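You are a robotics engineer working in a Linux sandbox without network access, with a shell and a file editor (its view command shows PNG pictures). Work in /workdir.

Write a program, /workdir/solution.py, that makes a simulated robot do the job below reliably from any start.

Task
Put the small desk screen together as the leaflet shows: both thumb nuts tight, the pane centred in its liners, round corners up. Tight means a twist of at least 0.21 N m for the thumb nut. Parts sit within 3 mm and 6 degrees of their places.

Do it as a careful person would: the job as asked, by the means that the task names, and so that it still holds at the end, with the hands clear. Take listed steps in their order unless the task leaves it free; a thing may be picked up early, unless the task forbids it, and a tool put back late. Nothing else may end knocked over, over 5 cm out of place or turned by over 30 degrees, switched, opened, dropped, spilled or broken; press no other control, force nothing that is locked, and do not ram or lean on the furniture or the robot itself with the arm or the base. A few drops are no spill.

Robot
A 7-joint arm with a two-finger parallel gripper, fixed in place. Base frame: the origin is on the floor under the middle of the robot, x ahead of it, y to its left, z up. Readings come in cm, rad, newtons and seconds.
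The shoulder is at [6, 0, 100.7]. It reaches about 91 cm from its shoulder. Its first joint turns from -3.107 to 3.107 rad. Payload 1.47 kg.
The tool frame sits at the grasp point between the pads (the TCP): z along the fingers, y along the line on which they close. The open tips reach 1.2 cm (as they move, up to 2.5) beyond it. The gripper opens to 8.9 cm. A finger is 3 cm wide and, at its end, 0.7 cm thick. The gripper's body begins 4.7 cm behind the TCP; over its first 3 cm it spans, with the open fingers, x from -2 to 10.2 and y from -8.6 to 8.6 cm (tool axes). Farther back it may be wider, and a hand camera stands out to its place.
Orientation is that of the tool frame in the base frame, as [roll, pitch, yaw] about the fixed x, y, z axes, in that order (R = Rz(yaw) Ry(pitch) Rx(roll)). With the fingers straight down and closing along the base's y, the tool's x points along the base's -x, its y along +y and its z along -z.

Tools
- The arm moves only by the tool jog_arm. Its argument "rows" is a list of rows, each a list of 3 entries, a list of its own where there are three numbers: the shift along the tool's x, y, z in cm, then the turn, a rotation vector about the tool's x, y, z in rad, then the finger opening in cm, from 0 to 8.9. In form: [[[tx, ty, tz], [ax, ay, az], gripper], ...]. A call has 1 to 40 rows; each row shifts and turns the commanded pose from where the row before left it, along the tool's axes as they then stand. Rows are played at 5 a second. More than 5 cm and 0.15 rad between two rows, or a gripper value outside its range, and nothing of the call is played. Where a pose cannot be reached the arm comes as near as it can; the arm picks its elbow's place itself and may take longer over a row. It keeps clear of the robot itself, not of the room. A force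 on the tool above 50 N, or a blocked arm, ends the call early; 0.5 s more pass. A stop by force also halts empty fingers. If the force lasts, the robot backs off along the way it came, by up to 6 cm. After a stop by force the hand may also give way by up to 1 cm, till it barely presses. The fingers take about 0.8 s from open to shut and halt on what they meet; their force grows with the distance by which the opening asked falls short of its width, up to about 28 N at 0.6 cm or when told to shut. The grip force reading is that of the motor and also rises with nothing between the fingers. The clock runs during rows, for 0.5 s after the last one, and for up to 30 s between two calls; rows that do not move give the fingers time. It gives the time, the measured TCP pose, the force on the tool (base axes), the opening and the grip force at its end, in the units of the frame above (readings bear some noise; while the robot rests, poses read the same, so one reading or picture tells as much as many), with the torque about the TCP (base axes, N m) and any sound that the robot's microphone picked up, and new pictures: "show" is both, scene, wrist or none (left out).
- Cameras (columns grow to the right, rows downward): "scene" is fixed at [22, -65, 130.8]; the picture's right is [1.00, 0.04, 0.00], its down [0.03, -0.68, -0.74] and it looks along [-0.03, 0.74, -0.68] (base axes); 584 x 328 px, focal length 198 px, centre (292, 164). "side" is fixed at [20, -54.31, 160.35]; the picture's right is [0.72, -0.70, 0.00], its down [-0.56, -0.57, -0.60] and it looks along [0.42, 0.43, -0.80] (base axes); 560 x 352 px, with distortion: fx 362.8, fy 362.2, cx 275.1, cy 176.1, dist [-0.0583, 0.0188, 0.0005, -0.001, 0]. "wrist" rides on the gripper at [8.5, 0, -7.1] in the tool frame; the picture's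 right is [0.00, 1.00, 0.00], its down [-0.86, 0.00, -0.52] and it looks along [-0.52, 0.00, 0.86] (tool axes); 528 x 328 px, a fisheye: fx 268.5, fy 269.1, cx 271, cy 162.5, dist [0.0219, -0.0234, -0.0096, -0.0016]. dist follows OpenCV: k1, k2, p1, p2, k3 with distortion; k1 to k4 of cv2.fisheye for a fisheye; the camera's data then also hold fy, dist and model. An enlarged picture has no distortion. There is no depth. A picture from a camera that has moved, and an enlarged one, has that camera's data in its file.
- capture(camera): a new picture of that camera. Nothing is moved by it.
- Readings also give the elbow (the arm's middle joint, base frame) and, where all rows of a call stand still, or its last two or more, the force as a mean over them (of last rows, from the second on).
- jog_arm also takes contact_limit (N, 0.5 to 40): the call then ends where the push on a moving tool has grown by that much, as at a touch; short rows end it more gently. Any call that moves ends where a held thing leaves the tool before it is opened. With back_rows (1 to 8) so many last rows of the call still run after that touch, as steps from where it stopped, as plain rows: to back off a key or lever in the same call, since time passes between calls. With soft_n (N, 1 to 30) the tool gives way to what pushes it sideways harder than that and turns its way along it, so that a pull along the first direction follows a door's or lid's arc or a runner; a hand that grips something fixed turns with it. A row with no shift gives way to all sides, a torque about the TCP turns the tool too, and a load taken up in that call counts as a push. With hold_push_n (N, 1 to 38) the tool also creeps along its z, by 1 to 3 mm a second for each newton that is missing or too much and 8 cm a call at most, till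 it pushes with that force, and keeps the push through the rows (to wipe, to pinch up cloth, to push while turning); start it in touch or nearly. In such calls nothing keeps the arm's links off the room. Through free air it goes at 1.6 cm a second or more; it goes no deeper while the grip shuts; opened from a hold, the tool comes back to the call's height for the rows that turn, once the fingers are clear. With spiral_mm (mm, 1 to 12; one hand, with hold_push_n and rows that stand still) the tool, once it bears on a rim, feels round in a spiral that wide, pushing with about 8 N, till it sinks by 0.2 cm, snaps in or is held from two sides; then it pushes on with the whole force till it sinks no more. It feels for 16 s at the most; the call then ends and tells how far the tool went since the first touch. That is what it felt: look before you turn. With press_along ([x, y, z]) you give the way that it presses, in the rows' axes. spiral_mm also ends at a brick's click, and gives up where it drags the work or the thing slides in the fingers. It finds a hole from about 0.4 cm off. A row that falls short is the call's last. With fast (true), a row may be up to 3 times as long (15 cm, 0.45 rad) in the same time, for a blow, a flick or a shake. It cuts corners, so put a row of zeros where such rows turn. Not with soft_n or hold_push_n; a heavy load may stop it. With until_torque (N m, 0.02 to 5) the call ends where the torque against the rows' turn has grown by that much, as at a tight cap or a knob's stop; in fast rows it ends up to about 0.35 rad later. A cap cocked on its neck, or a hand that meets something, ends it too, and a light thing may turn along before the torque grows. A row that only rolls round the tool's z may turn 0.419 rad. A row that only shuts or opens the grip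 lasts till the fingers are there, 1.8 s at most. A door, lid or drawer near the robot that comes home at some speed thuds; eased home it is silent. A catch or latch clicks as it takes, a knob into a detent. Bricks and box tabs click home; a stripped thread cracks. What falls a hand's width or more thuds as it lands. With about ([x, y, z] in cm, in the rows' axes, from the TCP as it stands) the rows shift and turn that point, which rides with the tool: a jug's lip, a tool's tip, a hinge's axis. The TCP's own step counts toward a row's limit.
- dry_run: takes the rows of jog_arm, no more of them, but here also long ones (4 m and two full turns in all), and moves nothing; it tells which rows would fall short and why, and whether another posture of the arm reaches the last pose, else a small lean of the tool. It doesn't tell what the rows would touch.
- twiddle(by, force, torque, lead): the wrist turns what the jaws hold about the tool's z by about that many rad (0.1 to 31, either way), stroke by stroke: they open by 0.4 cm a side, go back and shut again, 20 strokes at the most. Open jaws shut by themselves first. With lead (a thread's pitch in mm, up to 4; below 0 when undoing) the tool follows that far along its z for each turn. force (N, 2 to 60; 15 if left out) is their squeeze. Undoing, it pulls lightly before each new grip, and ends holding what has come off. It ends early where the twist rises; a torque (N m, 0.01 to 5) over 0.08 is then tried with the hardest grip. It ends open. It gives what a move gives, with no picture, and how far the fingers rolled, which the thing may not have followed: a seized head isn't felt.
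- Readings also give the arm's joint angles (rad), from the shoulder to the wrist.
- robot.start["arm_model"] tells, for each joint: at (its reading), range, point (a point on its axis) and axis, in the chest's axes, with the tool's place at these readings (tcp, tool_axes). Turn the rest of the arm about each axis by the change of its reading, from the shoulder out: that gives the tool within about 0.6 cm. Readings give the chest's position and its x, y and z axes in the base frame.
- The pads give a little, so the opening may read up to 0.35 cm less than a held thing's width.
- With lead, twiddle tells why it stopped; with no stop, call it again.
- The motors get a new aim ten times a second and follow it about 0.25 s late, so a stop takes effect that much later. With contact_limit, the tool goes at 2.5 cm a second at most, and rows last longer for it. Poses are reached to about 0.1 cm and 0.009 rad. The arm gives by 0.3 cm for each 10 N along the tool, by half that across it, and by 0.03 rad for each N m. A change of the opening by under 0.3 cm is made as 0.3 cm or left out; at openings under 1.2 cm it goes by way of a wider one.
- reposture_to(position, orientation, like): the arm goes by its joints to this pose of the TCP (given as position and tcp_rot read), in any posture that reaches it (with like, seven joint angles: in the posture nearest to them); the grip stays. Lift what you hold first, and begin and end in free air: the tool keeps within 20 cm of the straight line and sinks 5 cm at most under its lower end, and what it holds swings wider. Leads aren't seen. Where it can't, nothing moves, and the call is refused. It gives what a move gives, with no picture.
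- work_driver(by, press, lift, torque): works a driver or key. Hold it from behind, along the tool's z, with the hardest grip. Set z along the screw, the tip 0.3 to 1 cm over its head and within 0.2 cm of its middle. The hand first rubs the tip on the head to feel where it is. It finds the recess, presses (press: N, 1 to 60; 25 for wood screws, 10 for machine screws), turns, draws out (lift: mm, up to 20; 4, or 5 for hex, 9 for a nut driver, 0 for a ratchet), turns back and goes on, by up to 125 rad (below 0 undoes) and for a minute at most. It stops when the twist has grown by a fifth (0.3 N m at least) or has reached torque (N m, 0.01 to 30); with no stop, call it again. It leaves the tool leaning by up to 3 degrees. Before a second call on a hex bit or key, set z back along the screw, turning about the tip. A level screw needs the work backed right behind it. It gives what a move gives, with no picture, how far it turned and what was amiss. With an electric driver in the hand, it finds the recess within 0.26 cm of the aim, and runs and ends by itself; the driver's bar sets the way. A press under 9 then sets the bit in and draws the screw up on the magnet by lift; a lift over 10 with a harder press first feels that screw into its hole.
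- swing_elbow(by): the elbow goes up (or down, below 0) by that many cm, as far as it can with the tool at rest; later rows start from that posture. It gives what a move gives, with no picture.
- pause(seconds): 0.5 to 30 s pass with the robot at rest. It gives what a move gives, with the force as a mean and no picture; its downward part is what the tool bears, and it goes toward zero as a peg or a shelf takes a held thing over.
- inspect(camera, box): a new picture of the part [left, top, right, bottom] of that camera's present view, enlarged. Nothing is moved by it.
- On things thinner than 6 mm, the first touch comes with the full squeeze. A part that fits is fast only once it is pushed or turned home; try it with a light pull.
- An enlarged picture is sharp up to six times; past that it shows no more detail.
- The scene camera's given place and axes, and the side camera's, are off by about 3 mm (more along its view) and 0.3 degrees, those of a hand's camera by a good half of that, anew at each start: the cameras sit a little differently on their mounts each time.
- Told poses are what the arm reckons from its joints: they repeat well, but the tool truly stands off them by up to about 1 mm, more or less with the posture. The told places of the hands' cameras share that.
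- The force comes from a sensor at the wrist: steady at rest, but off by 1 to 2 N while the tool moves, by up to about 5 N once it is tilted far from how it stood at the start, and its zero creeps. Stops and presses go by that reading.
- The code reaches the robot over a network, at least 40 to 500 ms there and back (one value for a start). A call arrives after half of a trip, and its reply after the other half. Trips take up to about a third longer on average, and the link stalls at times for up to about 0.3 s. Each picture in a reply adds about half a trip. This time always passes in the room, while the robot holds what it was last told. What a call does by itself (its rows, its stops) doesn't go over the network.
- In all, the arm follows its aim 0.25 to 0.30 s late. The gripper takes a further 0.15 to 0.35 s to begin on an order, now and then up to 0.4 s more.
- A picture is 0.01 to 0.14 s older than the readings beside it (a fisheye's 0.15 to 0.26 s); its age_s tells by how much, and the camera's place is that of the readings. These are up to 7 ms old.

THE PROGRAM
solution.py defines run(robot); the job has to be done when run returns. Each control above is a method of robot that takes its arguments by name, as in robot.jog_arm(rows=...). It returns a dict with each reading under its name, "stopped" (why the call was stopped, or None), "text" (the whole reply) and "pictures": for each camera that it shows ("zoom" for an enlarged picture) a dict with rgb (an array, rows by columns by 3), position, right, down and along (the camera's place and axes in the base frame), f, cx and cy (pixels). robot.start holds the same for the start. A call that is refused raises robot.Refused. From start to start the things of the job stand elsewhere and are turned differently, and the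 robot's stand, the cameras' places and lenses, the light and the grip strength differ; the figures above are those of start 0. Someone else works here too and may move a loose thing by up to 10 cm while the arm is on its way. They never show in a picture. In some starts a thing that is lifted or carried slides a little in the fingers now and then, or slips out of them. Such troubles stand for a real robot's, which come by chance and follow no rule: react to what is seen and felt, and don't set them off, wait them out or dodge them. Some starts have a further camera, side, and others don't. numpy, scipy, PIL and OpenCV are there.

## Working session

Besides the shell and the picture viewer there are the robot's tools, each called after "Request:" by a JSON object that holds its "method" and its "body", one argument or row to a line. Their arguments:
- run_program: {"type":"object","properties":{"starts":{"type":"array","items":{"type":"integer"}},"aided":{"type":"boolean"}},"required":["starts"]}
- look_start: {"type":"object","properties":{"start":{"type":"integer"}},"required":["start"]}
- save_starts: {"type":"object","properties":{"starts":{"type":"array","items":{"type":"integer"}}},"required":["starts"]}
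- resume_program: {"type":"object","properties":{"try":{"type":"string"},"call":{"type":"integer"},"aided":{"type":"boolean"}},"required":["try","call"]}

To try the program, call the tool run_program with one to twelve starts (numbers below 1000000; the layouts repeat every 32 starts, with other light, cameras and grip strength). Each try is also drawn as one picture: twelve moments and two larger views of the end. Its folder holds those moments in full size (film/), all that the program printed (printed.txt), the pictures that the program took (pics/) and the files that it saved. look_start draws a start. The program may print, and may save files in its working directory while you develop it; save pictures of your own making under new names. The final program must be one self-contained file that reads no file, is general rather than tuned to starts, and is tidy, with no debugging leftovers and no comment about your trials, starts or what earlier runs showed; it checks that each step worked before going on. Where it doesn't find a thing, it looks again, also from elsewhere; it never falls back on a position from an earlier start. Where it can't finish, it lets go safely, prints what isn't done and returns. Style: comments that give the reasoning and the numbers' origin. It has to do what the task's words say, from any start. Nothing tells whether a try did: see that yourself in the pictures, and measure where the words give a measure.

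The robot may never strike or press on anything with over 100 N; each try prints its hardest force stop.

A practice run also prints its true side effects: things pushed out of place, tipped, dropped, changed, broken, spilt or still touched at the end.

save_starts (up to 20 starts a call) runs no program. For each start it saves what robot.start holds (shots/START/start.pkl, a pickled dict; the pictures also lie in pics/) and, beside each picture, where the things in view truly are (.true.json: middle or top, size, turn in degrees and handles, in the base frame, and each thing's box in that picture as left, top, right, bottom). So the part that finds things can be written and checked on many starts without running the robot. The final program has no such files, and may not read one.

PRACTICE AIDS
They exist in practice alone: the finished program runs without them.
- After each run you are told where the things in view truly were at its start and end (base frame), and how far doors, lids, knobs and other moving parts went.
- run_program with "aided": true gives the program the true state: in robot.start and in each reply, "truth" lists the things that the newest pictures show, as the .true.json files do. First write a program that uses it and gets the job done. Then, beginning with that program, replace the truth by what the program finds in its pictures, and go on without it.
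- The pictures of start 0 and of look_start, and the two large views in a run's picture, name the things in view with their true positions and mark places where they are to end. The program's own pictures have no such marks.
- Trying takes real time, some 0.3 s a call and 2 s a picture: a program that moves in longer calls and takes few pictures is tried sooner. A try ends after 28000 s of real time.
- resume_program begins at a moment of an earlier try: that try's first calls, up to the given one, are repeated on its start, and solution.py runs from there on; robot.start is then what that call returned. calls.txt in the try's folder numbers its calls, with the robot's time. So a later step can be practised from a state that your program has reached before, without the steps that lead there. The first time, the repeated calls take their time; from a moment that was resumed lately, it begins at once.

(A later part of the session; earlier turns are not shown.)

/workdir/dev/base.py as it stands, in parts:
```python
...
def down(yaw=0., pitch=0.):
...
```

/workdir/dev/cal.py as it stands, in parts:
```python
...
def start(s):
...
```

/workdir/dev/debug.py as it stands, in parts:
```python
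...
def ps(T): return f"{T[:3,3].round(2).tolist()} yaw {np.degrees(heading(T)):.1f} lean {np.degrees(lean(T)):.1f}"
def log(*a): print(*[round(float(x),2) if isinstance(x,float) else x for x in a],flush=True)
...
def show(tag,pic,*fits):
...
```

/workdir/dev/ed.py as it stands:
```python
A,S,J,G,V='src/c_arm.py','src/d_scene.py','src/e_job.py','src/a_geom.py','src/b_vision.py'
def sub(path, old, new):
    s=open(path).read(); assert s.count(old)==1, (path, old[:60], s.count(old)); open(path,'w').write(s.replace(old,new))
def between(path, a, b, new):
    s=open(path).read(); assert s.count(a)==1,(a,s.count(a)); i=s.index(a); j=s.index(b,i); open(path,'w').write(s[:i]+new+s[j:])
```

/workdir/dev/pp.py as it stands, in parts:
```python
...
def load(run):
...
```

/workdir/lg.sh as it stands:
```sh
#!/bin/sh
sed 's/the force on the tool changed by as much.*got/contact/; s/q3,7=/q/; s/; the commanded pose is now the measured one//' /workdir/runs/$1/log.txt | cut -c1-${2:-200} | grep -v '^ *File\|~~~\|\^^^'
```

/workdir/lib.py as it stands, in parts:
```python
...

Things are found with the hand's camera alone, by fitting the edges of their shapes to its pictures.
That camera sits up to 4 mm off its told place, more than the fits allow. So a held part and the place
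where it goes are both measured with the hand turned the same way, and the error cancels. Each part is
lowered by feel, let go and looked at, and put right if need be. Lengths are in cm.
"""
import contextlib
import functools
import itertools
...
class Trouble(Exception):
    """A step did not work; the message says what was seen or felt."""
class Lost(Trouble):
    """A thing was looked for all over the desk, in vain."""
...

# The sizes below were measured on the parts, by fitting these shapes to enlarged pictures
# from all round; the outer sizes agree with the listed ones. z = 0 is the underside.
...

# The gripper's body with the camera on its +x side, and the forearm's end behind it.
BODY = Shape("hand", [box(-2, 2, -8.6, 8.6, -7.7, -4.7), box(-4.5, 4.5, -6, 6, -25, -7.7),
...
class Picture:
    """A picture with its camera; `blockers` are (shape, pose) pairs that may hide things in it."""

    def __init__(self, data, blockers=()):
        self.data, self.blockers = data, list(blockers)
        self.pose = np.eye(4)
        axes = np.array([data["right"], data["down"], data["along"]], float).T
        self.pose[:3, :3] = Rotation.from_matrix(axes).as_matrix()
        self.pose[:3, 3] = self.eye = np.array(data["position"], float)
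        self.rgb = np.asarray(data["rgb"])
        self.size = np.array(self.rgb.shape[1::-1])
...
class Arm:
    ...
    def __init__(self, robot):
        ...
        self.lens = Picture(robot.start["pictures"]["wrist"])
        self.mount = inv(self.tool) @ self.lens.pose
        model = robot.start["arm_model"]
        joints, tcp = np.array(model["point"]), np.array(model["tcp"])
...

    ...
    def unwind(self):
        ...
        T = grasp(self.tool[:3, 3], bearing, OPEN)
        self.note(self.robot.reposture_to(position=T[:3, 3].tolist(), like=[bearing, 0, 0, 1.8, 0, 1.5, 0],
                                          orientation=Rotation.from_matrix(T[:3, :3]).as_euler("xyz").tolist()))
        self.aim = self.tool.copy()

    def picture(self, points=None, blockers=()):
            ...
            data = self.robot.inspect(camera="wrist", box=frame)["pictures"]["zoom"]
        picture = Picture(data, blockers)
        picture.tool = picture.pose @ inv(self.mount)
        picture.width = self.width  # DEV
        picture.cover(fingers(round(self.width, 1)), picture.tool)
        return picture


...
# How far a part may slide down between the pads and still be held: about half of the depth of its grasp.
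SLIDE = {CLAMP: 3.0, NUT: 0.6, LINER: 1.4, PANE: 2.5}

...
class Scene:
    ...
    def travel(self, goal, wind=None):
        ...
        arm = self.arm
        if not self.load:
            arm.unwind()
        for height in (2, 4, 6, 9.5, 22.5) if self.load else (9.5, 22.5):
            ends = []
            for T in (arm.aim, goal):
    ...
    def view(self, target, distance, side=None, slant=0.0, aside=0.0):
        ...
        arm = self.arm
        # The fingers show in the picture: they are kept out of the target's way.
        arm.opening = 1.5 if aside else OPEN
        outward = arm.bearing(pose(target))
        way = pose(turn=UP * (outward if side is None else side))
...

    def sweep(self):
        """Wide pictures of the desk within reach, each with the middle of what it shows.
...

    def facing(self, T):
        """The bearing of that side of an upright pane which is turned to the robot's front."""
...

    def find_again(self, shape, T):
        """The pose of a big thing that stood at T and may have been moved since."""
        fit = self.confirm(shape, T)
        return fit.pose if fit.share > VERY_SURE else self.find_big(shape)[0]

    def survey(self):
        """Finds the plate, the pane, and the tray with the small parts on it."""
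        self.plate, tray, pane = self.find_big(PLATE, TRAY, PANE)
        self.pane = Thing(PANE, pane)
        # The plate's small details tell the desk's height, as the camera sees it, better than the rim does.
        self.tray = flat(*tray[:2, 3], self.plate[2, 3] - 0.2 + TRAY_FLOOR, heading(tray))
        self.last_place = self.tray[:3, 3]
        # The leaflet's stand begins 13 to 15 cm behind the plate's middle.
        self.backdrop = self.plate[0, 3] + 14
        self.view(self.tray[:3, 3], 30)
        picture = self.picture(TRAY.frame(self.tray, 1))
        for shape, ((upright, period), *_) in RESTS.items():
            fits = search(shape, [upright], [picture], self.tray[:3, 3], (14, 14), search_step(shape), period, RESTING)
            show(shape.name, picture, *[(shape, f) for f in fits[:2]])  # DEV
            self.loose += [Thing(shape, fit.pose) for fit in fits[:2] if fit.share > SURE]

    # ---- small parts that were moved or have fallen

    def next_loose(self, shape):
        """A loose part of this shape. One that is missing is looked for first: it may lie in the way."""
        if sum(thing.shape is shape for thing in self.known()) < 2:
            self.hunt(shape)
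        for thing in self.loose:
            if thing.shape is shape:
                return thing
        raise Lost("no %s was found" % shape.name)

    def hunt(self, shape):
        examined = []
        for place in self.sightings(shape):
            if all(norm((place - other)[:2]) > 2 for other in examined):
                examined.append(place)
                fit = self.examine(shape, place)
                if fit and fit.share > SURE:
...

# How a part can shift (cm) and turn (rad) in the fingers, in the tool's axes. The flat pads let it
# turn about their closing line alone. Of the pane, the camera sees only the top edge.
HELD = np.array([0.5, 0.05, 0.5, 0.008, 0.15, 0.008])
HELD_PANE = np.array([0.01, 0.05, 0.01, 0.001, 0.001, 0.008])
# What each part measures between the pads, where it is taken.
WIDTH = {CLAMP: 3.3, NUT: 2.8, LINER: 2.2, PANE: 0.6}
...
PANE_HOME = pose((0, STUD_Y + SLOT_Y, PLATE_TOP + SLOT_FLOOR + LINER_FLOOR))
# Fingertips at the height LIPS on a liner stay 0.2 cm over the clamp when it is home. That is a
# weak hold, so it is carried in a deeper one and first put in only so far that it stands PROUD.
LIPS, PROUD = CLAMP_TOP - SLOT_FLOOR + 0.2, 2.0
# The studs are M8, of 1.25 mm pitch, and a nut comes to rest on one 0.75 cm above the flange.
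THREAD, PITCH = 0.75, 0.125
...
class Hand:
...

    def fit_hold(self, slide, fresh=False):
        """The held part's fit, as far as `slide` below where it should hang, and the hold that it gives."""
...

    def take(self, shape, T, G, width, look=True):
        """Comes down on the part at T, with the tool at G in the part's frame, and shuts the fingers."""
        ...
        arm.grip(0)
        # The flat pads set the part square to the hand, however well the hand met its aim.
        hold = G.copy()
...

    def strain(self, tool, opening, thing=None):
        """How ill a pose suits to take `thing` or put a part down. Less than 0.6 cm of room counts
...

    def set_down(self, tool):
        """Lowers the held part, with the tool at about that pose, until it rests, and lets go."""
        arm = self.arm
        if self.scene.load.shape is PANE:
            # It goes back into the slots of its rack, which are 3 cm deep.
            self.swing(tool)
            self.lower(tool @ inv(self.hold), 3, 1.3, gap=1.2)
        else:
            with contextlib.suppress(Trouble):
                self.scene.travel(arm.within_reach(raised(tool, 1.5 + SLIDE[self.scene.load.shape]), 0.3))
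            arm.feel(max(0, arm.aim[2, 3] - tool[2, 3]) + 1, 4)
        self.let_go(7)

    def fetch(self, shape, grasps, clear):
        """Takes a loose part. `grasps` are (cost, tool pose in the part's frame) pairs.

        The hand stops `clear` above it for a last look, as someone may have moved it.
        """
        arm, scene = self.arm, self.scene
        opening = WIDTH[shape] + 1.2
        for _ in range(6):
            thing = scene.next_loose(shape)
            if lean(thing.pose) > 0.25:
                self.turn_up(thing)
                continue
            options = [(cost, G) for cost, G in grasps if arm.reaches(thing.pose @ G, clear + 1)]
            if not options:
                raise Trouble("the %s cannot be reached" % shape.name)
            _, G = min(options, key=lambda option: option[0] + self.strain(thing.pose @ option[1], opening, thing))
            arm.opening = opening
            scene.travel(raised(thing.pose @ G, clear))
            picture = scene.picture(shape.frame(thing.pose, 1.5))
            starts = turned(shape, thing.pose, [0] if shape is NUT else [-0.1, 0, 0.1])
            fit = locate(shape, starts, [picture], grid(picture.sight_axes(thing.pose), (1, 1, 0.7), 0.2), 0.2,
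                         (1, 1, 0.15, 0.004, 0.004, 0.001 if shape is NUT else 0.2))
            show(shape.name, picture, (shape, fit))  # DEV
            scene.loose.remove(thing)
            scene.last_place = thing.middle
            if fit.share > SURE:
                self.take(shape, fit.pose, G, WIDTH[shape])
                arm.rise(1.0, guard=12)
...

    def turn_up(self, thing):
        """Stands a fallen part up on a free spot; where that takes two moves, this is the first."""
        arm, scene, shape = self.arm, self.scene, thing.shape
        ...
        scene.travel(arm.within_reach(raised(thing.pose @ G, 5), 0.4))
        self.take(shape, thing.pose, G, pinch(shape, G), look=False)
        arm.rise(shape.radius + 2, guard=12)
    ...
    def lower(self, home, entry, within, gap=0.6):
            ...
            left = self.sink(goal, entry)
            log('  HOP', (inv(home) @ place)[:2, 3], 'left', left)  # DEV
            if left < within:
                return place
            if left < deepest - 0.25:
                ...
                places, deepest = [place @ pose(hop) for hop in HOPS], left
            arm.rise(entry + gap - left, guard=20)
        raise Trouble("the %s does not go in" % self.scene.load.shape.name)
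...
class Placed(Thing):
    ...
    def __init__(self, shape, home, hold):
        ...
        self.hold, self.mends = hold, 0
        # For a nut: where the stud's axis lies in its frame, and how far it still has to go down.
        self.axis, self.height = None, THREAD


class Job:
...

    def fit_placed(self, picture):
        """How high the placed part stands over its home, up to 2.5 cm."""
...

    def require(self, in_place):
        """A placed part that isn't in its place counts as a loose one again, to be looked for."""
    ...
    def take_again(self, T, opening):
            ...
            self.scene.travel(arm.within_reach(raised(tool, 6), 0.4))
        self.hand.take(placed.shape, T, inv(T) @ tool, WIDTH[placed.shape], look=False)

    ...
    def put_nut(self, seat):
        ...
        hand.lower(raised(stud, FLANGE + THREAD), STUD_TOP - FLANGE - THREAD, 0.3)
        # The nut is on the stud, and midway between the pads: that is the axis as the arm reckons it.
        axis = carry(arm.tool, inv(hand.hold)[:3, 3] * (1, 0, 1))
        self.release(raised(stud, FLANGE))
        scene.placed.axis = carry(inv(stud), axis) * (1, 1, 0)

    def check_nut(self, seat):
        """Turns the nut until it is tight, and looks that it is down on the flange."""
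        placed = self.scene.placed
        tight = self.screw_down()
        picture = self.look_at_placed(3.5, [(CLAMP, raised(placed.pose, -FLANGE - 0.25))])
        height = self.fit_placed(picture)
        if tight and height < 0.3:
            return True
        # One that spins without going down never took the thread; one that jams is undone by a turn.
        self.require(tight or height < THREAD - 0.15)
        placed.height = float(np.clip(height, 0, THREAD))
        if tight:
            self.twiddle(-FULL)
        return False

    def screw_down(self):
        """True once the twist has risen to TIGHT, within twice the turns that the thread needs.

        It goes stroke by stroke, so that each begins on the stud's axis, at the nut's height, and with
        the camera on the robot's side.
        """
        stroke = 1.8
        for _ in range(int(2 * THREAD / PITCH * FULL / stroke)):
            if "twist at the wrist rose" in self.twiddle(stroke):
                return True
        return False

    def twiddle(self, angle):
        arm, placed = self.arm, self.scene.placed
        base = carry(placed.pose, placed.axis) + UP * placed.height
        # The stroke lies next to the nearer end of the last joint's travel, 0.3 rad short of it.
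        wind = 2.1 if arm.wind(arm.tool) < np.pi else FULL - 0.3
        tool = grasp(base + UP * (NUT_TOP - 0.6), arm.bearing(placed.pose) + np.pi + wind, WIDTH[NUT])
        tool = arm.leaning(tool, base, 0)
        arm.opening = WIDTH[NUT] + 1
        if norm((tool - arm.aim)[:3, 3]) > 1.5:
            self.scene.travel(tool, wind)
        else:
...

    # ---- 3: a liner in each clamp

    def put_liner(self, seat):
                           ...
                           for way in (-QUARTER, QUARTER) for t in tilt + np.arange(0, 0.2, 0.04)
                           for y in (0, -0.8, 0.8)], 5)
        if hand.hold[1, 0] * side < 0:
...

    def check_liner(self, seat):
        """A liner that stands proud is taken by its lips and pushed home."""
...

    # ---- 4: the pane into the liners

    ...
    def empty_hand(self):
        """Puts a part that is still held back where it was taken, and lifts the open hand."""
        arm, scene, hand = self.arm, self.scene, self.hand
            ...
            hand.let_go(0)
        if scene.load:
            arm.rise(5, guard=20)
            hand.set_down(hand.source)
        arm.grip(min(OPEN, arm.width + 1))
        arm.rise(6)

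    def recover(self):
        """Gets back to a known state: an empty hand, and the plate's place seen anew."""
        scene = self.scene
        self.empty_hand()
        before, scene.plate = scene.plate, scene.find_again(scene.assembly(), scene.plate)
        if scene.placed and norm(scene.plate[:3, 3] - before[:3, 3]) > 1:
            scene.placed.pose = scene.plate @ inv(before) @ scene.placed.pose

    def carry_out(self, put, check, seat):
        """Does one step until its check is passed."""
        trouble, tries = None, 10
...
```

```bash
cd /workdir && cat > dev/cal3.py <<'EOF'
from cal import *
d=np.load('/tmp/d.npy')
TIPS=Shape("fingertips",[box(-x,x,s*(4.44+y0),s*(4.44+y1),z0,z1) for s in (-1,1) for x,y0,y1,z0,z1 in ((1.39,0,0.2,-2.6,1.04),(1.5,0.2,0.76,-0.4,1.06),(1.5,0.2,0.85,-2.6,-0.4))],spacing=0.12)
out=[]
for s in range(32):
    a,P=start(s)
    f=locate(TIPS,[P.tool],[P],grid(np.eye(3),(0.8,)*3,0.1),0.1,(0.3,0.3,0.3,0.003,0.003,0.003))
    e=inv(P.tool)@f.pose; out.append(np.r_[carry(e,TIPS.middle)-carry(pose(d[s,:3],d[s,3:]),TIPS.middle),f.share,np.degrees(rotvec(e))])
out=np.array(out); print(out.mean(0).round(3),out.std(0).round(3),abs(out).max(0),out[:,3].min())
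for s in (8,16,9,4,15,18,19,21,22,23,25,28):
    ys={}
    for p in pickle.load(open(f'/workdir/runs/021_start{s}/pics.pkl','rb')):
        if p['tag']=='held' and p['fits'][0][2]>0.75:
            n,T=p['fits'][0][:2]; ys.setdefault(n,[]).append((inv(p['tool'])@T)[1,3] if n!='clamp' else carry(inv(p['tool'])@T,(0,5.8,2))[1])
    print(s,'%.2f'%d[s,1],{k:round(float(np.median(v)),2) for k,v in ys.items()})
EOF
cd dev && time python3 cal3.py
```

```text
[ 0.04 -0.01 -0.06  0.74 -0.01  0.01 -0.01] [0.01 0.01 0.04 0.04 0.03 0.01 0.04] [0.09 0.03 0.22 0.82 0.11 0.05 0.12] 0.6578947368421053
8 -0.11 {'clamp': -0.1}
16 0.06 {'clamp': 0.07, 'thumb nut': 0.08, 'liner': 0.03}
9 -0.17 {'clamp': -0.15, 'thumb nut': -0.16, 'liner': 0.04}
4 -0.14 {'clamp': -0.12, 'thumb nut': -0.12, 'liner': -0.12, 'pane': -0.15}
15 -0.19 {'clamp': -0.18, 'thumb nut': -0.18}
18 -0.13 {'clamp': -0.12, 'thumb nut': -0.12, 'liner': -0.04}
19 0.13 {'clamp': 0.13, 'thumb nut': 0.16, 'liner': 0.11, 'pane': 0.17}
21 -0.16 {'clamp': -0.16, 'thumb nut': -0.17, 'liner': 0.02}
22 -0.06 {'clamp': -0.04, 'thumb nut': -0.03, 'liner': 0.01}
23 0.20 {'clamp': 0.22, 'thumb nut': 0.23, 'liner': 0.23, 'pane': 0.27}
25 0.06 {'clamp': 0.08, 'thumb nut': 0.09, 'liner': 0.12}
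28 -0.03 {'clamp': -0.01, 'thumb nut': 0.0}
real	0m10.411s
user	0m8.868s
sys	0m1.354s
```

```bash
cd /workdir && for s in 16 22; do ./lg.sh 021_start$s 200 | grep -v twid | grep -m1 -B5 -A7 'slipped' | cut -c1-330; echo; done; grep -B3 -A1 'change \[ 0.08 -0.06 -0.87\]' runs/016_start4/log.txt | cut -c1-150;  grep -B3 -A1 'change \[ 0.14 -0.   -1.08\]' runs/018_start8/log.txt | cut -c1-150; grep -B2 'change \[ 0.1   0.03 -0.46\]' runs/018_start14/log.txt | cut -c1-150
```

```text
FIT 11 held clamp [67.05, 22.35, 75.68] yaw -83.0 lean 0.0 share 0.84 n 329
   in hand change [-0.04  0.02  0.05] [-0.09  0.1  -0.  ]
  #20 jog_ n=3 {'contact_limit': 12} t=56.7 p=[72.7, 22.99, 79.99] F=[0.4, 0.2, -1.5] T=[-0.03, 0.06, -0.01] w=3.32 g=27.6 q-0.0,1.0,-2.6 
   carry at 6
  #21 jog_ n=4  t=58.3 p=[72.71, 23.0, 87.36] F=[0.1, 0.2, 0.0] T=[-0.04, 0.02, -0.02] w=0.0 g=19.2 q0.0,1.0,-2.7 ['stopped in row 4: the held thing left the tool']
Trouble: the part slipped out of the fingers.
t: 58.3 | position: [72.71, 23.0, 87.36] | tcp_rot: [3.14, -0.002, -3.02] | wrist_force: [0.1, 0.2, 0.0] | wrist_torque: [-0.04, 0.02, -0.02] | width: 0.0 | grip_force: 19.2 | joint angles: [0.026, 1.
FIT 12 foot plate foot plate [71.5, -10.59, 75.59] yaw 82.1 lean 0.1 share 0.99 n 678
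FIT 13 examine clamp [68.66, 22.73, 75.86] yaw -81.5 lean 0.3 share 0.89 n 1536
FIT 14 examine clamp [68.66, 22.73, 75.86] yaw -81.5 lean 0.3 share 0.89 n 1536
  #33 jog_ n=5 {'contact_limit': 8} t=100.2 p=[74.11, 23.55, 85.35] F=[0.3, -0.3, -0.1] T=[0.05, 0.05, 0.0] w=4.52 g=0.0 q0.0,1.0,-2.7 
FIT 15 clamp clamp [68.25, 22.68, 75.62] yaw -81.5 lean 0.1 share 0.88 n 427
  #36 jog_ n=14 {'contact_limit': 6} t=105.2 p=[73.69, 23.52, 79.04] F=[0.2, -0.1, 0.2] T=[0.02, 0.04, 0.0] w=4.52 g=0.1 q-0.1,1.0,-2.6 

FIT 35 held thumb nut [61.14, 16.62, 75.54] yaw 10.4 lean 0.5 share 0.97 n 133
   in hand change [ 0.14  0.03 -0.  ] [ 0.13 -0.61  0.  ]
  #151 jog_ n=3 {'contact_limit': 12} t=515.7 p=[61.14, 16.66, 79.31] F=[-0.3, 0.3, -0.5] T=[-0.05, -0.05, 0.0] w=2.76 g=27.4 q0.2,0.1,0.2 
   carry at 2
  #152 jog_ n=2  t=517.2 p=[61.14, 16.62, 80.5] F=[-0.4, 0.2, 0.2] T=[-0.03, -0.07, 0.0] w=0.0 g=19.4 q0.2,0.1,0.2 ['stopped in row 2: the held thing left the tool']
Trouble: the part slipped out of the fingers.
t: 517.2 | position: [61.14, 16.62, 80.5] | tcp_rot: [-3.142, 0.002, 0.18] | wrist_force: [-0.4, 0.2, 0.2] | wrist_torque: [-0.03, -0.07, 0.0] | width: 0.0 | grip_force: 19.4 | joint angles: [0.187, 0
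FIT 36 foot plate foot plate [63.75, -9.79, 75.17] yaw 124.1 lean 0.3 share 0.92 n 1453
FIT 37 examine thumb nut [61.06, 16.9, 75.38] yaw 1.5 lean 0.8 share 0.81 n 367
FIT 38 examine thumb nut [61.06, 16.9, 75.38] yaw 1.5 lean 0.8 share 0.81 n 367
  #164 jog_ n=12 {'contact_limit': 8} t=540.9 p=[61.09, 16.89, 81.67] F=[-0.3, 0.3, 0.4] T=[-0.05, -0.04, 0.01] w=3.99 g=0.1 q0.3,0.0,-0.2 
FIT 39 thumb nut thumb nut [61.11, 16.87, 75.55] yaw 1.5 lean 0.1 share 0.97 n 186
  #167 jog_ n=8 {'contact_limit': 6} t=545.0 p=[61.11, 16.86, 78.4] F=[-0.2, 0.2, 0.3] T=[-0.04, -0.03, 0.0] w=3.99 g=0.1 q0.3,0.0,-0.2 

FIT 19 at_foot plate foot plate [63.02, -9.9, 75.21] yaw -117.1 lean 0.3 share 0.88 n 393
   vs expected [0.37, 0.18, 0.03] yaw -0.4 lean 0.2
FIT 20 held clamp [62.95, -2.21, 78.27] yaw -116.4 lean 1.8 share 0.91 n 357
   in hand change [ 0.08 -0.06 -0.87] [-0.81  1.58  0.29]
  #40 jog_ n=2 {'contact_limit': 8} t=83.4 p=[69.89, -2.0, 83.17] F=[-0.1, 0.2, -1.5] T=[-0.02, -0.03, 0.0] w=3.26 g=24.2 q3,7=1.0,-2.4 
FIT 13 at_foot plate foot plate [58.25, -23.15, 74.85] yaw -134.7 lean 0.2 share 0.84 n 493
   vs expected [0.18, 0.13, -0.02] yaw -0.1 lean 0.2
FIT 14 held clamp [60.38, -15.91, 78.0] yaw -134.4 lean 1.6 share 0.88 n 337
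   in hand change [ 0.14 -0.   -1.08] [ 0.04 -1.46  0.21]
  #30 jog_ n=3 {'contact_limit': 8} t=73.8 p=[66.91, -17.53, 83.44] F=[0.1, -0.7, -1.7] T=[0.1, 0.0, 0.0] w=3.29 g=28.0 q3,7=0.7,-2.3 
   vs expected [-0.05, 0.07, -0.02] yaw 0.2 lean 0.1
FIT 50 held liner [68.52, -14.75, 83.26] yaw -69.1 lean 0.9 share 0.87 n 127
   in hand change [ 0.1   0.03 -0.46] [-0.9   0.32  0.64]
```

```bash
cd /workdir && for s in 16 9 4 18 19 21 22 23 25; do echo $s: $(grep -A1 -B1 'placed liner' runs/021_start$s/log.txt | grep 'HOP\|PLACED' | head -7 | sed 's/ *HOP.*left/| left/; s/ *PLACED off \[.*, .*, \(.*\)\] yaw.*lean/z=\1 L/'); done; echo; for r in 019_start3 019_start20 019_start12 019_start9 018_start0 018_start1 018_start10 018_start13 018_start14; do echo $r $(awk '/held liner/{f=1} /pane/{f=0} f&&/HOP|PLACED/' runs/$r/log.txt | sed 's/ *HOP.*left/| left/; s/ *PLACED off \[.*, .*, \(.*\)\] yaw.*lean/z=\1 L/'); done
```

```text
16: | left -0.56 z=-0.06 L 0.4 | left 0.26 z=0.6 L 0.4
9: | left -0.1 z=0.12 L 0.5
4: | left -0.12 z=0.03 L 0.1 | left 0.02 z=-0.06 L 0.2
18: | left -0.07 z=-0.05 L 0.2 | left -0.03 z=1.23 L 0.3 z=2.08 L 1.5 z=2.06 L 1.1 z=2.07 L 1.3
19: | left 0.12 z=-0.07 L 0.4 | left 0.01 z=-0.09 L 0.1
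21: | left 0.4 z=0.92 L 1.6 z=0.94 L 1.6 z=0.94 L 1.6 z=0.93 L 1.6 z=0.92 L 1.6 z=0.93 L 1.4
22: | left 0.22 z=0.79 L 3.3 z=1.13 L 1.1 z=1.21 L 0.7 z=1.23 L 0.7 z=0.79 L 3.2 z=1.18 L 1.0
23: | left -0.33 z=-0.03 L 0.3 | left 0.07 z=-0.04 L 0.1
25: | left 0.36 z=0.97 L 0.9 z=0.75 L 0.5 z=1.03 L 0.8 z=1.01 L 0.9 z=0.85 L 0.1 z=1.01 L 0.8

019_start3 | left 0.13 z=0.1 L 0.4 | left -0.05 z=-0.08 L 0.6
019_start20 | left 0.13 z=0.02 L 0.4 | left 3.47 | left 0.15 z=0.08 L 0.4
019_start12 | left 0.01 z=-0.11 L 0.2 | left -0.06 z=-0.13 L 0.1
019_start9 | left 3.52 | left 3.46 | left 0.04 z=0.14 L 0.2 | left 3.84 | left 3.82 | left 3.64 | left 3.82 | left 3.75 | left 3.81 | left 0.21 z=0.14 L 0.1
018_start0 z=-0.03 L 0.3 z=0.0 L 0.2
018_start1 z=0.07 L 0.6 z=-0.1 L 0.3
018_start10 z=-0.02 L 0.5 z=0.02 L 0.4
018_start13 z=-0.07 L 0.2 z=-0.06 L 0.3
018_start14 z=-0.04 L 0.1 z=-0.03 L 0.4
```

```bash
cd /workdir && python3 - <<'EOF'
exec(open('dev/ed.py').read())
between(G,'Things are found with','"""\nimport contextlib','''Things are found with the hand's camera alone, by fitting the edges of their shapes to its pictures.
That camera sits up to 4 mm off its told place, more than the fits allow, so it is first set right by
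its view of the fingers. A held part and the place where it goes are both measured with the hand turned
the same way, and what is left of the error cancels. Each part is lowered by feel, let go and looked
at, and put right if need be. Lengths are in cm.
''')
sub(G,'''# The sizes below were measured''','''class Lines:
    """Straight edges that always show, given by their ends; they are fitted like a shape's."""

    def __init__(self, ends):
        ends = np.array(ends, float)
        self.points = np.vstack([np.linspace(a, b, 12) for a, b in ends])
        self.tangents = np.repeat([(b - a) / norm(b - a) for a, b in ends], 12, 0)
        self.middle = self.points.mean(0)

    def outline(self, _):
        return np.arange(len(self.points))


# The sizes below were measured''')
sub(G,'''# The gripper's body with the camera''','''def finger_outline(width):
    """What the hand's camera sees of the wide open fingers against the desk: on each, the pad's
    end and far side, and the end and the two-stepped back of the plate that carries it."""
    return Lines([[(x, side * (width / 2 + y), z) for x, y, z in line] for side in (-1, 1) for line in (
        ((-1.2, 0, 1.04), (1.2, 0, 1.04)), ((-1.39, 0, -2.2), (-1.39, 0, 0.8)),
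        ((1.5, 0.25, 1.06), (1.5, 0.6, 1.06)), ((1.5, 0.76, -0.1), (1.5, 0.76, 1)),
        ((1.5, 0.85, -2.2), (1.5, 0.85, -0.7)))])


# The gripper's body with the camera''')
sub(V,'''    """A picture with its camera; `blockers` are (shape, pose) pairs that may hide things in it."""

    def __init__(self, data, blockers=()):
        self.data, self.blockers = data, list(blockers)
        self.pose = np.eye(4)
        axes = np.array([data["right"], data["down"], data["along"]], float).T
        self.pose[:3, :3] = Rotation.from_matrix(axes).as_matrix()
        self.pose[:3, 3] = self.eye = np.array(data["position"], float)
''','''    """A picture with its camera, which stands off its told pose by `error`.

    `blockers` are (shape, pose) pairs that may hide things in it.
    """

    def __init__(self, data, blockers=(), error=pose()):
        self.data, self.blockers = data, list(blockers)
        axes = np.array([data["right"], data["down"], data["along"]], float).T
        self.pose = pose(data["position"], rotvec(axes)) @ error
        self.eye = self.pose[:3, 3]
''')
sub(A,'''        self.mount = inv(self.tool) @ self.lens.pose
''','''        self.mount, self.camera_error = inv(self.tool) @ self.lens.pose, pose()
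''')
sub(A,'''        self.note(self.robot.reposture_to(position=T[:3, 3].tolist(), like=[bearing, 0, 0, 1.8, 0, 1.5, 0],
                                          orientation=Rotation.from_matrix(T[:3, :3]).as_euler("xyz").tolist()))
        self.aim = self.tool.copy()
''','''        with contextlib.suppress(self.robot.Refused):
            self.note(self.robot.reposture_to(
                position=T[:3, 3].tolist(), like=[bearing, 0, 0, 1.8, 0, 1.5, 0],
                orientation=Rotation.from_matrix(T[:3, :3]).as_euler("xyz").tolist()))
            self.aim = self.tool.copy()

    def calibrate(self):
        """Finds the camera's true place on the hand from the open fingers. True if they were seen well."""
        picture = Picture(self.robot.capture(camera="wrist")["pictures"]["wrist"])
        fit = locate(finger_outline(self.width), [self.tool], [picture], grid(np.eye(3), (0.9, 0.9, 0.9), 0.1),
                     0.1, (0.3, 0.3, 0.3, 0.003, 0.003, 0.003))
        log('CAL', ps(inv(self.tool) @ fit.pose), fit.share, 'mount', (inv(self.tool) @ picture.pose)[:3, 3], self.mount[:3, 3])  # DEV
        if fit.share > 0.75:
            self.mount = inv(fit.pose) @ picture.pose
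            self.camera_error = inv(picture.pose) @ self.tool @ self.mount
        return fit.share > 0.75
''')
sub(A,'picture = Picture(data, blockers)','picture = Picture(data, blockers, self.camera_error)')
sub(A,'''        picture.width = self.width  # DEV
''','''        picture.width, picture.error = self.width, self.camera_error  # DEV
        if norm((picture.tool - self.tool)[:3, 3]) > 0.04: log('   tool vs picture', (picture.tool - self.tool)[:3, 3])  # DEV
''')

# ---- scene
sub(S,'SLIDE = {CLAMP: 3.0, NUT: 0.6, LINER: 1.4, PANE: 2.5}','SLIDE = {CLAMP: 3.0, NUT: 0.6, LINER: 1.0, PANE: 2.5}')
sub(S,'''        # The fingers show in the picture: they are kept out of the target's way.
        arm.opening = 1.5 if aside else OPEN
''','''        if not self.load:
            # The fingers show in the picture: they are kept out of the target's way.
            arm.opening = 1.5 if aside else OPEN
''')
between(S,'    def sweep(self):','    def facing(self','''    def sweep(self, first):
        """Wide pictures of the places `first`, then of the desk within reach, each with its middle.

        Some look across from the side, since the upright pane is only a line from above.
        """
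        views = [(place, None) for place in first]
        for bearing, across in ((0, 0), (-0.65, 1), (0.5, 0), (-0.4, 0), (0.6, -1), (-0.9, 1), (0, 1), (0.9, 0)):
            place = self.arm.shoulder + (70 if across else 57) * np.array([np.cos(bearing), np.sin(bearing), 0])
            views.append((place, bearing + across * 2.2 if across else None))
        for place, side in views:
            target = np.r_[place[:2], DESK]
            if side is None:
                self.view(target, 42)
            else:
                self.view(target + 6 * UP, 42, side, 0.65)
            yield target, self.picture()

    def find_big(self, shapes, first=()):
        """Poses of big things; each is found in a wide picture and confirmed from another place."""
        found = {}
        for target, wide in self.sweep(first):
            for shape in shapes:
                if shape in found:
                    continue
                turns = np.pi if shape in (TRAY, PANE) else FULL
                # The pane's rack holds it 1.2 cm over the desk, and the plate has 0.2 cm feet.
                rest = pose(UP * {PANE: 1.2, TRAY: 0}.get(shape, 0.2))
                fit = search(shape, [rest], [wide], target, (28, 34), 1.5, turns, RESTING, 6)[0]
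                show(shape.name, wide, (shape, fit))  # DEV
                if fit.share > SURE:
                    fit = self.confirm(shape, fit.pose)
                    if fit.share > VERY_SURE:
                        found[shape] = fit.pose
            if len(found) == len(shapes):
                return [found[shape] for shape in shapes]
        raise Lost("not found: " + ", ".join(shape.name for shape in shapes if shape not in found))

''')
between(S,'    def find_again(self','    # ---- small parts that','''    def find_again(self, shape, T):
        """The pose of a big thing that stood at T and may have been moved since."""
        fit = self.confirm(shape, T)
        return fit.pose if fit.share > VERY_SURE else self.find_big([shape], [T[:3, 3]] * (shape is not PANE))[0]

    def survey(self):
        """Sets the camera right, and finds the plate, the pane, and the tray with the small parts."""
        if not any(self.arm.calibrate() for _ in self.sweep(())):
            raise Trouble("the camera does not show the fingers")
        self.plate, tray, pane = self.find_big([PLATE, TRAY, PANE])
        self.pane = Thing(PANE, pane)
        # The leaflet's stand begins 13 to 15 cm behind the plate's middle.
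        self.backdrop = self.plate[0, 3] + 14
        self.last_place = tray[:3, 3]
        self.survey_tray(tray)

    def survey_tray(self, tray=None):
        """Finds the parts that stand on the tray, and first the tray itself unless its pose is given."""
        if tray is None:
            self.loose = [thing for thing in self.loose
                          if TRAY.distance(carry(inv(self.tray), [thing.pose[:3, 3]]))[0] > 1]
            tray = self.find_again(TRAY, raised(self.tray, -TRAY_FLOOR))
        # The plate's small details tell the desk's height better than the rim does.
        self.tray = flat(*tray[:2, 3], self.plate[2, 3] - 0.2 + TRAY_FLOOR, heading(tray))
        self.view(self.tray[:3, 3], 30)
        picture = self.picture(TRAY.frame(self.tray, 1))
        for shape, ((upright, period), *_) in RESTS.items():
            if self.missing(shape):
                fits = self.sifted(shape, search(shape, [upright], [picture], self.tray[:3, 3], (14, 14),
                                                 search_step(shape), period, RESTING))[:self.missing(shape)]
                show(shape.name, picture, *[(shape, f) for f in fits])  # DEV
                self.loose += [Thing(shape, fit.pose) for fit in fits if fit.share > SURE]

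    def missing(self, shape):
        """How many of the two parts of this shape are not accounted for."""
        return 2 - sum(thing.shape is shape for thing in (*self.known(), self.load) if thing)

''')
between(S,'    def next_loose(self','    def hunt(self','''    def loose_ones(self, shape):
        """The loose parts of a shape. One that is missing is looked for first: it may lie in the way."""
        if self.missing(shape):
            self.hunt(shape)
        things = [thing for thing in self.loose if thing.shape is shape]
        if not things:
            raise Lost("no %s was found" % shape.name)
        return things

''')

# ---- job
between(J,'# How a part can shift','# What each part measures','''# How a part can shift (cm) and turn (rad) in the fingers, in the tool's axes. The flat pads let it
# turn about their closing line alone. Of the pane, the camera sees only the top edge.
HELD = np.array([0.5, 0.03, 0.5, 0.008, 0.15, 0.008])
HELD_PANE = np.array([0.01, 0.03, 0.01, 0.001, 0.001, 0.008])
''')
between(J,'# Fingertips at the height LIPS','# The studs are M8','''# Fingertips at the height LIPS on a liner stay 0.2 cm over the clamp when it is home. That is a weak
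# hold, so it is taken deeper by PROUD, and let go that much early; it slides the rest by itself.
LIPS, PROUD = CLAMP_TOP - SLOT_FLOOR + 0.2, 0.8
''')
between(J,'    def fit_hold(self','    def take(self','''    def fit_hold(self, picture, slide=0.0, freedom=1.0):
        """The held part's fit, as far as `slide` below where it should hang: its share and the hold."""
        shape, hold = self.scene.load.shape, self.hold
        # The height of the pane's edge shows only in its apparent width: it is tried step by step.
        loose, pitch, step = (HELD_PANE, 0, 0.3) if shape is PANE else (HELD, freedom * (0.3 + slide / 4), 1.0)
        loose = loose * (freedom, 1, freedom, 1, freedom, 1)
        T, axes, pads = picture.tool @ inv(hold), abs(hold[:3, :3]), (0, 0, 1.5)
        slack = np.r_[axes @ loose[:3], axes @ loose[3:]]
        starts = [raised(swung(T, carry(picture.tool, pads), picture.tool[:3, 1] * angle), -drop)
                  for drop in np.arange(0, slide + 0.01, step) for angle in grid([[1]], [pitch], 0.05)[:, 0]]
        fit = locate(PINCHED_LINER if shape is LINER else shape, starts, [picture],
                     grid(T[:3, :3].T, 1.8 * slack[:3], 0.15), 0.15, slack, 5, carry(hold, pads))
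        show('held', picture, (shape, fit))  # DEV
        return fit.share, inv(fit.pose) @ picture.tool

    def check_hold(self):
        """Measures how the part sits in the fingers: it may have slid or turned between them."""
        arm, load = self.arm, self.scene.load

        def look(margin):
            if load.shape is PANE:
                return arm.picture(carry(arm.tool, box(-4, 9, -4, 4, -1, 3)))
            return arm.picture(load.shape.frame(arm.tool @ inv(load.pose), margin))

        picture = look(1.2)
        share, hold = self.fit_hold(picture)
        if load.shape is LINER:
            # Black between dark fingers, it shows few edges: only a clear change is believed.
            kept, _ = self.fit_hold(picture, freedom=0.05)
            if share < kept + 0.12:
                share, hold = max(share, kept), load.pose
        if share < VERY_SURE:
            share_slid, hold_slid = self.fit_hold(look(1.2 + SLIDE[load.shape]), SLIDE[load.shape])
            if share_slid > share + 0.12:
                share, hold = share_slid, hold_slid
        if share < LIKELY:
            raise Trouble("the %s is not seen in the fingers" % load.shape.name)
        change = inv(load.pose) @ hold  # DEV
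        log('   in hand change', change[:3, 3], np.degrees(rotvec(change)))  # DEV
        load.pose = hold

''')
between(J,'''        # The flat pads set the part square''','''    def strain(self''','''        # The flat pads set the part square to the hand and midway between them.
        hold = G @ pose((inv(tool) @ arm.tool)[:3, 3] * (1, 0, 1))
        self.width, self.source, self.scene.load = width, arm.tool, Thing(shape, hold)
        # The pads give by up to 0.35 cm.
        if abs(arm.width - width) > 0.4:
            self.let_go(0)
            raise Trouble("the %s is not between the fingers" % shape.name)
        self.missed.pop()

''')
sub(J,'def take(self, shape, T, G, width, look=True):','def take(self, shape, T, G, width):')
sub(J,'self.take(shape, thing.pose, G, pinch(shape, G), look=False)','self.take(shape, thing.pose, G, pinch(shape, G))')
sub(J,'WIDTH[placed.shape], look=False)','WIDTH[placed.shape])')
between(J,'    def set_down(self','    def turn_up(self','''    def set_down(self, tool):
        """Lowers the held part, with the tool at about that pose, until it rests, and lets go."""
        arm = self.arm
        with contextlib.suppress(Trouble):
            self.scene.travel(arm.within_reach(raised(tool, 1.5 + SLIDE[self.scene.load.shape]), 0.3))
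        arm.feel(max(0, arm.aim[2, 3] - tool[2, 3]) + 1, 4)
        self.let_go(7)

    def put_back(self):
        """Brings the held part back: the pane into its rack, any other to a free spot."""
        scene, shape = self.scene, self.scene.load.shape
        self.arm.rise(5, guard=20)
        if shape is PANE:
            # The rack's slots are 3 cm deep.
            self.swing(self.source)
            self.lower(scene.pane.pose, 3, 1.3, gap=1.2)
            self.let_go(7)
            return
        scene.survey_tray()
        middle = carry(self.source @ inv(self.hold), shape.middle)
        tools = [self.source] + [pose((spot - middle) * (1, 1, 0)) @ self.source
                                 for spot in scene.free_spots(shape.radius + 1)]
        self.set_down(min(tools, key=lambda tool: self.strain(tool, OPEN) + 9 * (not self.arm.reaches(tool, 7))))

    def fetch(self, shape, grasps, clear):
        """Takes a loose part. `grasps` are (cost, tool pose in the part's frame) pairs.

        The hand stops `clear` above it for a last look, as someone may have moved it.
        """
        arm, scene = self.arm, self.scene
        opening = WIDTH[shape] + 1.2
        for _ in range(5):
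            things = scene.loose_ones(shape)
            options = [(cost + self.strain(thing.pose @ G, opening, thing), thing, G)
                       for thing in things for cost, G in grasps if arm.reaches(thing.pose @ G, clear + 1)]
            _, thing, G = min(options, key=lambda option: option[0], default=(0, things[0], None))
            # One that has fallen over goes first, as does one that no grasp gets at.
            if lean(things[0].pose) > 0.25:
                self.turn_up(things[0])
            elif G is None or scene.room(thing.pose @ G, opening, thing) < -0.15:
                self.turn_up(thing)
            else:
                break
        else:
            raise Trouble("the %s cannot be stood up within reach" % shape.name)
        arm.opening = opening
        scene.travel(raised(thing.pose @ G, clear))
        picture = scene.picture(shape.frame(thing.pose, 1.5))
        starts = turned(shape, thing.pose, [0] if shape is NUT else [-0.1, 0, 0.1])
        fit = locate(shape, starts, [picture], grid(picture.sight_axes(thing.pose), (1, 1, 0.5), 0.2), 0.2,
                     (1, 1, 0.1, 0.004, 0.004, 0.001 if shape is NUT else 0.2))
        show(shape.name, picture, (shape, fit))  # DEV
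        scene.loose.remove(thing)
        scene.last_place = thing.middle
        if fit.share < SURE:
            raise Trouble("the %s is not where it was seen" % shape.name)
        self.take(shape, fit.pose, G, WIDTH[shape])
        arm.rise(1.0, guard=12)

''')
sub(J,'''        """Stands a fallen part up on a free spot; where that takes two moves, this is the first."""''',
'''        """Stands a part up on a free spot; where that takes two moves, this is the first."""''')
sub(J,'''            log('  HOP', (inv(home) @ place)[:2, 3], 'left', left)  # DEV
            if left < within:
''','''            if 0.4 < left < within:
                # The hand also gets lower while the part only gives way between the pads.
                self.check_hold()
                left = (arm.tool @ inv(self.hold))[2, 3] - place[2, 3]
            log('  HOP', (inv(home) @ place)[:2, 3], 'left', left)  # DEV
            if left < within:
''')
sub(J,'''            arm.rise(entry + gap - left, guard=20)''','''            arm.rise(max(gap, entry + gap - left), guard=20)''')
sub(J,'''        # For a nut: where the stud's axis lies in its frame, and how far it still has to go down.
        self.axis, self.height = None, THREAD
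''','''        self.height = 0.0  # how far it still has to go down
''')
between(J,'    def fit_placed(self','    def require(self','''    def fit_placed(self, blocker):
        """Looks at the placed part beside `blocker`, and notes its place and its height over its home."""
        placed = self.scene.placed
        shape, home = placed.shape, placed.pose
        picture = self.look_at_placed(3.5, [blocker])
        span, turn = (0.61, 0.001) if shape is NUT else (0.46, 0.05)
        fit = locate(shape, [raised(home, h) for h in np.arange(-0.15, 1.6, 0.15)], [picture],
                     grid(LEVEL, (span, span), 0.15), 0.15, (0.3, 0.3, 1, 0.02, 0.02, turn))
        show('placed', picture, (shape, fit))  # DEV
        log('   PLACED off', ps(inv(home) @ fit.pose))  # DEV
        self.require(fit.share > 0.6)
        placed.height = max(0.0, fit.pose[2, 3] - home[2, 3])
        return fit.pose

''')
between(J,'''        # The nut is on the stud, and midway''','''    # ---- 3: a liner''','''        self.release(raised(stud, FLANGE))

    def check_nut(self, _):
        """Turns the nut until it is tight, and looks that it is down on the flange."""
        placed = self.scene.placed
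        clamp = (CLAMP, raised(placed.pose, -FLANGE - 0.25))
        placed.pose[:2, 3] = self.fit_placed(clamp)[:2, 3]
        tight = self.screw_down()
        self.fit_placed(clamp)
        if tight and placed.height < 0.3:
            return True
        # One that spins without going down never took the thread; one that jams is undone by a turn.
        self.require(tight or placed.height < THREAD - 0.15)
        if tight:
            self.twiddle(-FULL)
        return False

    def screw_down(self):
        """True once the twist has risen to TIGHT, within 1.5 times the turns that the thread needs.

        It goes stroke by stroke, so that each begins on the stud's axis, at the nut's height, and with
        the camera on the robot's side.
        """
        stroke = 1.8
        for _ in range(int(1.5 * THREAD / PITCH * FULL / stroke)):
            stopped = self.twiddle(stroke)
            if stopped and "twist" not in stopped:
                raise Trouble("the nut was not turned: %s" % stopped)
            if stopped:
                return True
        return False

    def twiddle(self, angle):
        """Turns the nut by its disc, and tells why that ended early, if it did."""
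        arm, placed = self.arm, self.scene.placed
        base = placed.pose[:3, 3] + UP * min(placed.height, THREAD)
        # The stroke lies next to the nearer end of the last joint's travel, 0.3 rad short of it.
        wind = 2.1 if arm.wind(arm.tool) < np.pi else FULL - 0.3
        tool = grasp(base + 0.7 * UP, arm.bearing(placed.pose) + np.pi + wind, WIDTH[NUT])
        tool = arm.leaning(tool, base, 0)
        arm.opening = WIDTH[NUT] + 1
        if norm((tool - arm.aim)[:3, 3]) > 1.5:
            self.scene.travel(tool, wind)
        else:
            arm.move(tool, wind=wind)
        reply = arm.note(self.robot.twiddle(by=angle, lead=np.sign(angle) * 10 * PITCH, torque=TIGHT))
        arm.aim = arm.tool.copy()
        placed.height = max(0.0, placed.height - angle / FULL * PITCH)
        return reply["stopped"]

''')
sub(J,'''                           for y in (0, -0.8, 0.8)], 5)''','''                           for y in (0, -0.8, 0.8)], 4)''')
between(J,'''    def check_liner(self''','''    # ---- 4: the pane''','''    def check_liner(self, _):
        """A liner that still stands proud is taken by its lips and pushed home."""
        placed = self.scene.placed
        self.fit_placed((CLAMP, placed.pose @ inv(POCKET)))
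        if placed.height < 0.22:
            return True
        self.take_again(raised(placed.pose, placed.height), WIDTH[LINER] + 1.2)
        self.arm.feel(placed.height + 0.8, 15)
        self.hand.let_go(0)
        return False

''')
between(J,'''        if scene.load:
            arm.rise(5, guard=20)''','''    def carry_out(self''','''        if scene.load:
            hand.put_back()
        arm.grip(min(OPEN, arm.width + 1))
        arm.rise(6)

    def recover(self):
        """Gets back to a known state: an empty hand, and the plate and the tray seen anew."""
        scene = self.scene
        self.empty_hand()
        before, scene.plate = scene.plate, scene.find_again(scene.assembly(), scene.plate)
        if scene.placed and norm((scene.plate - before)[:3, 3]) > 0.4:
            scene.placed.pose = scene.plate @ inv(before) @ scene.placed.pose
        if not scene.placed and len(scene.mounted) < 3 * len(SEATS):
            scene.survey_tray()

''')
sub(J,'''        """Puts a part that is still held back where it was taken, and lifts the open hand."""''','''        """Puts a part that is still held back, and lifts the open hand."""''')
EOF
grep -n "stopped" runs/021_start15/log.txt | grep twid | sed -n '1p;3p' | cut -c200-420; grep -n 'look=\|next_loose\|find_big(\|\.axis\|fresh' src/*.py dev/debug.py dev/drop.py
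```

```text
, 0.57, 1.45]', 'fingers rolled: 0.0', 'strokes: 0', 'stopped: the grip shut on nothing']
-0.62, 1.75]', 'fingers rolled: 0.0', 'strokes: 0', 'stopped: the grip shut on nothing']
src/d_scene.py:157:    def find_big(self, shapes, first=()):
src/d_scene.py:198:        return fit.pose if fit.share > VERY_SURE else self.find_big([shape], [T[:3, 3]] * (shape is not PANE))[0]
src/d_scene.py:204:        self.plate, tray, pane = self.find_big([PLATE, TRAY, PANE])
```

```bash
cd /workdir && wc -l src/*.py && cat build.sh && ls dev runs | head -80
```

```text
  302 src/a_geom.py
  279 src/b_vision.py
  206 src/c_arm.py
  314 src/d_scene.py
  686 src/e_job.py
 1787 total
#!/bin/sh
# build.sh dev [extra.py] | stage N [extra.py] | final
cd /workdir
cat src/a_geom.py src/b_vision.py src/c_arm.py src/d_scene.py src/e_job.py > lib.py
case $1 in
 dev) cat lib.py $2 dev/debug.py > solution.py;;
 stage) (cat lib.py; echo "STAGE=$2"; cat $3 dev/debug.py) > solution.py;;
 final) grep -v '# DEV$' lib.py > solution.py;;
esac
python3 -m py_compile solution.py && wc -l solution.py
dev:
base.py
cal.py
cal2.py
cal3.py
debug.py
drop.py
ed.py
exp1.py
exp2.py
exp3.py
fit0.py
mont.py
parfit.py
pp.py
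reach.py
resume.py
sheet.py
t_exam.py
t_liner.py
t_plate.py
t_search.py
t_turn.py
truth.py

runs:
003_start0
004_start0
005_start0
006_start0
007_start2
008_start0
008_start1
008_start13
008_start16
008_start20
008_start24
008_start26
008_start29
008_start3
008_start4
008_start6
008_start8
009_start2
010_start2
011_start2
012_start2
013_start2
014_start2
015_start2
016_start1
016_start3
016_start4
016_start5
016_start6
016_start7
017_start0
017_start10
017_start11
017_start12
017_start13
017_start14
017_start8
017_start9
018_start0
018_start1
018_start10
018_start13
018_start14
018_start3
018_start8
018_start9
019_start12
019_start16
019_start20
019_start3
019_start8
019_start9
020_start0
020_start1
```

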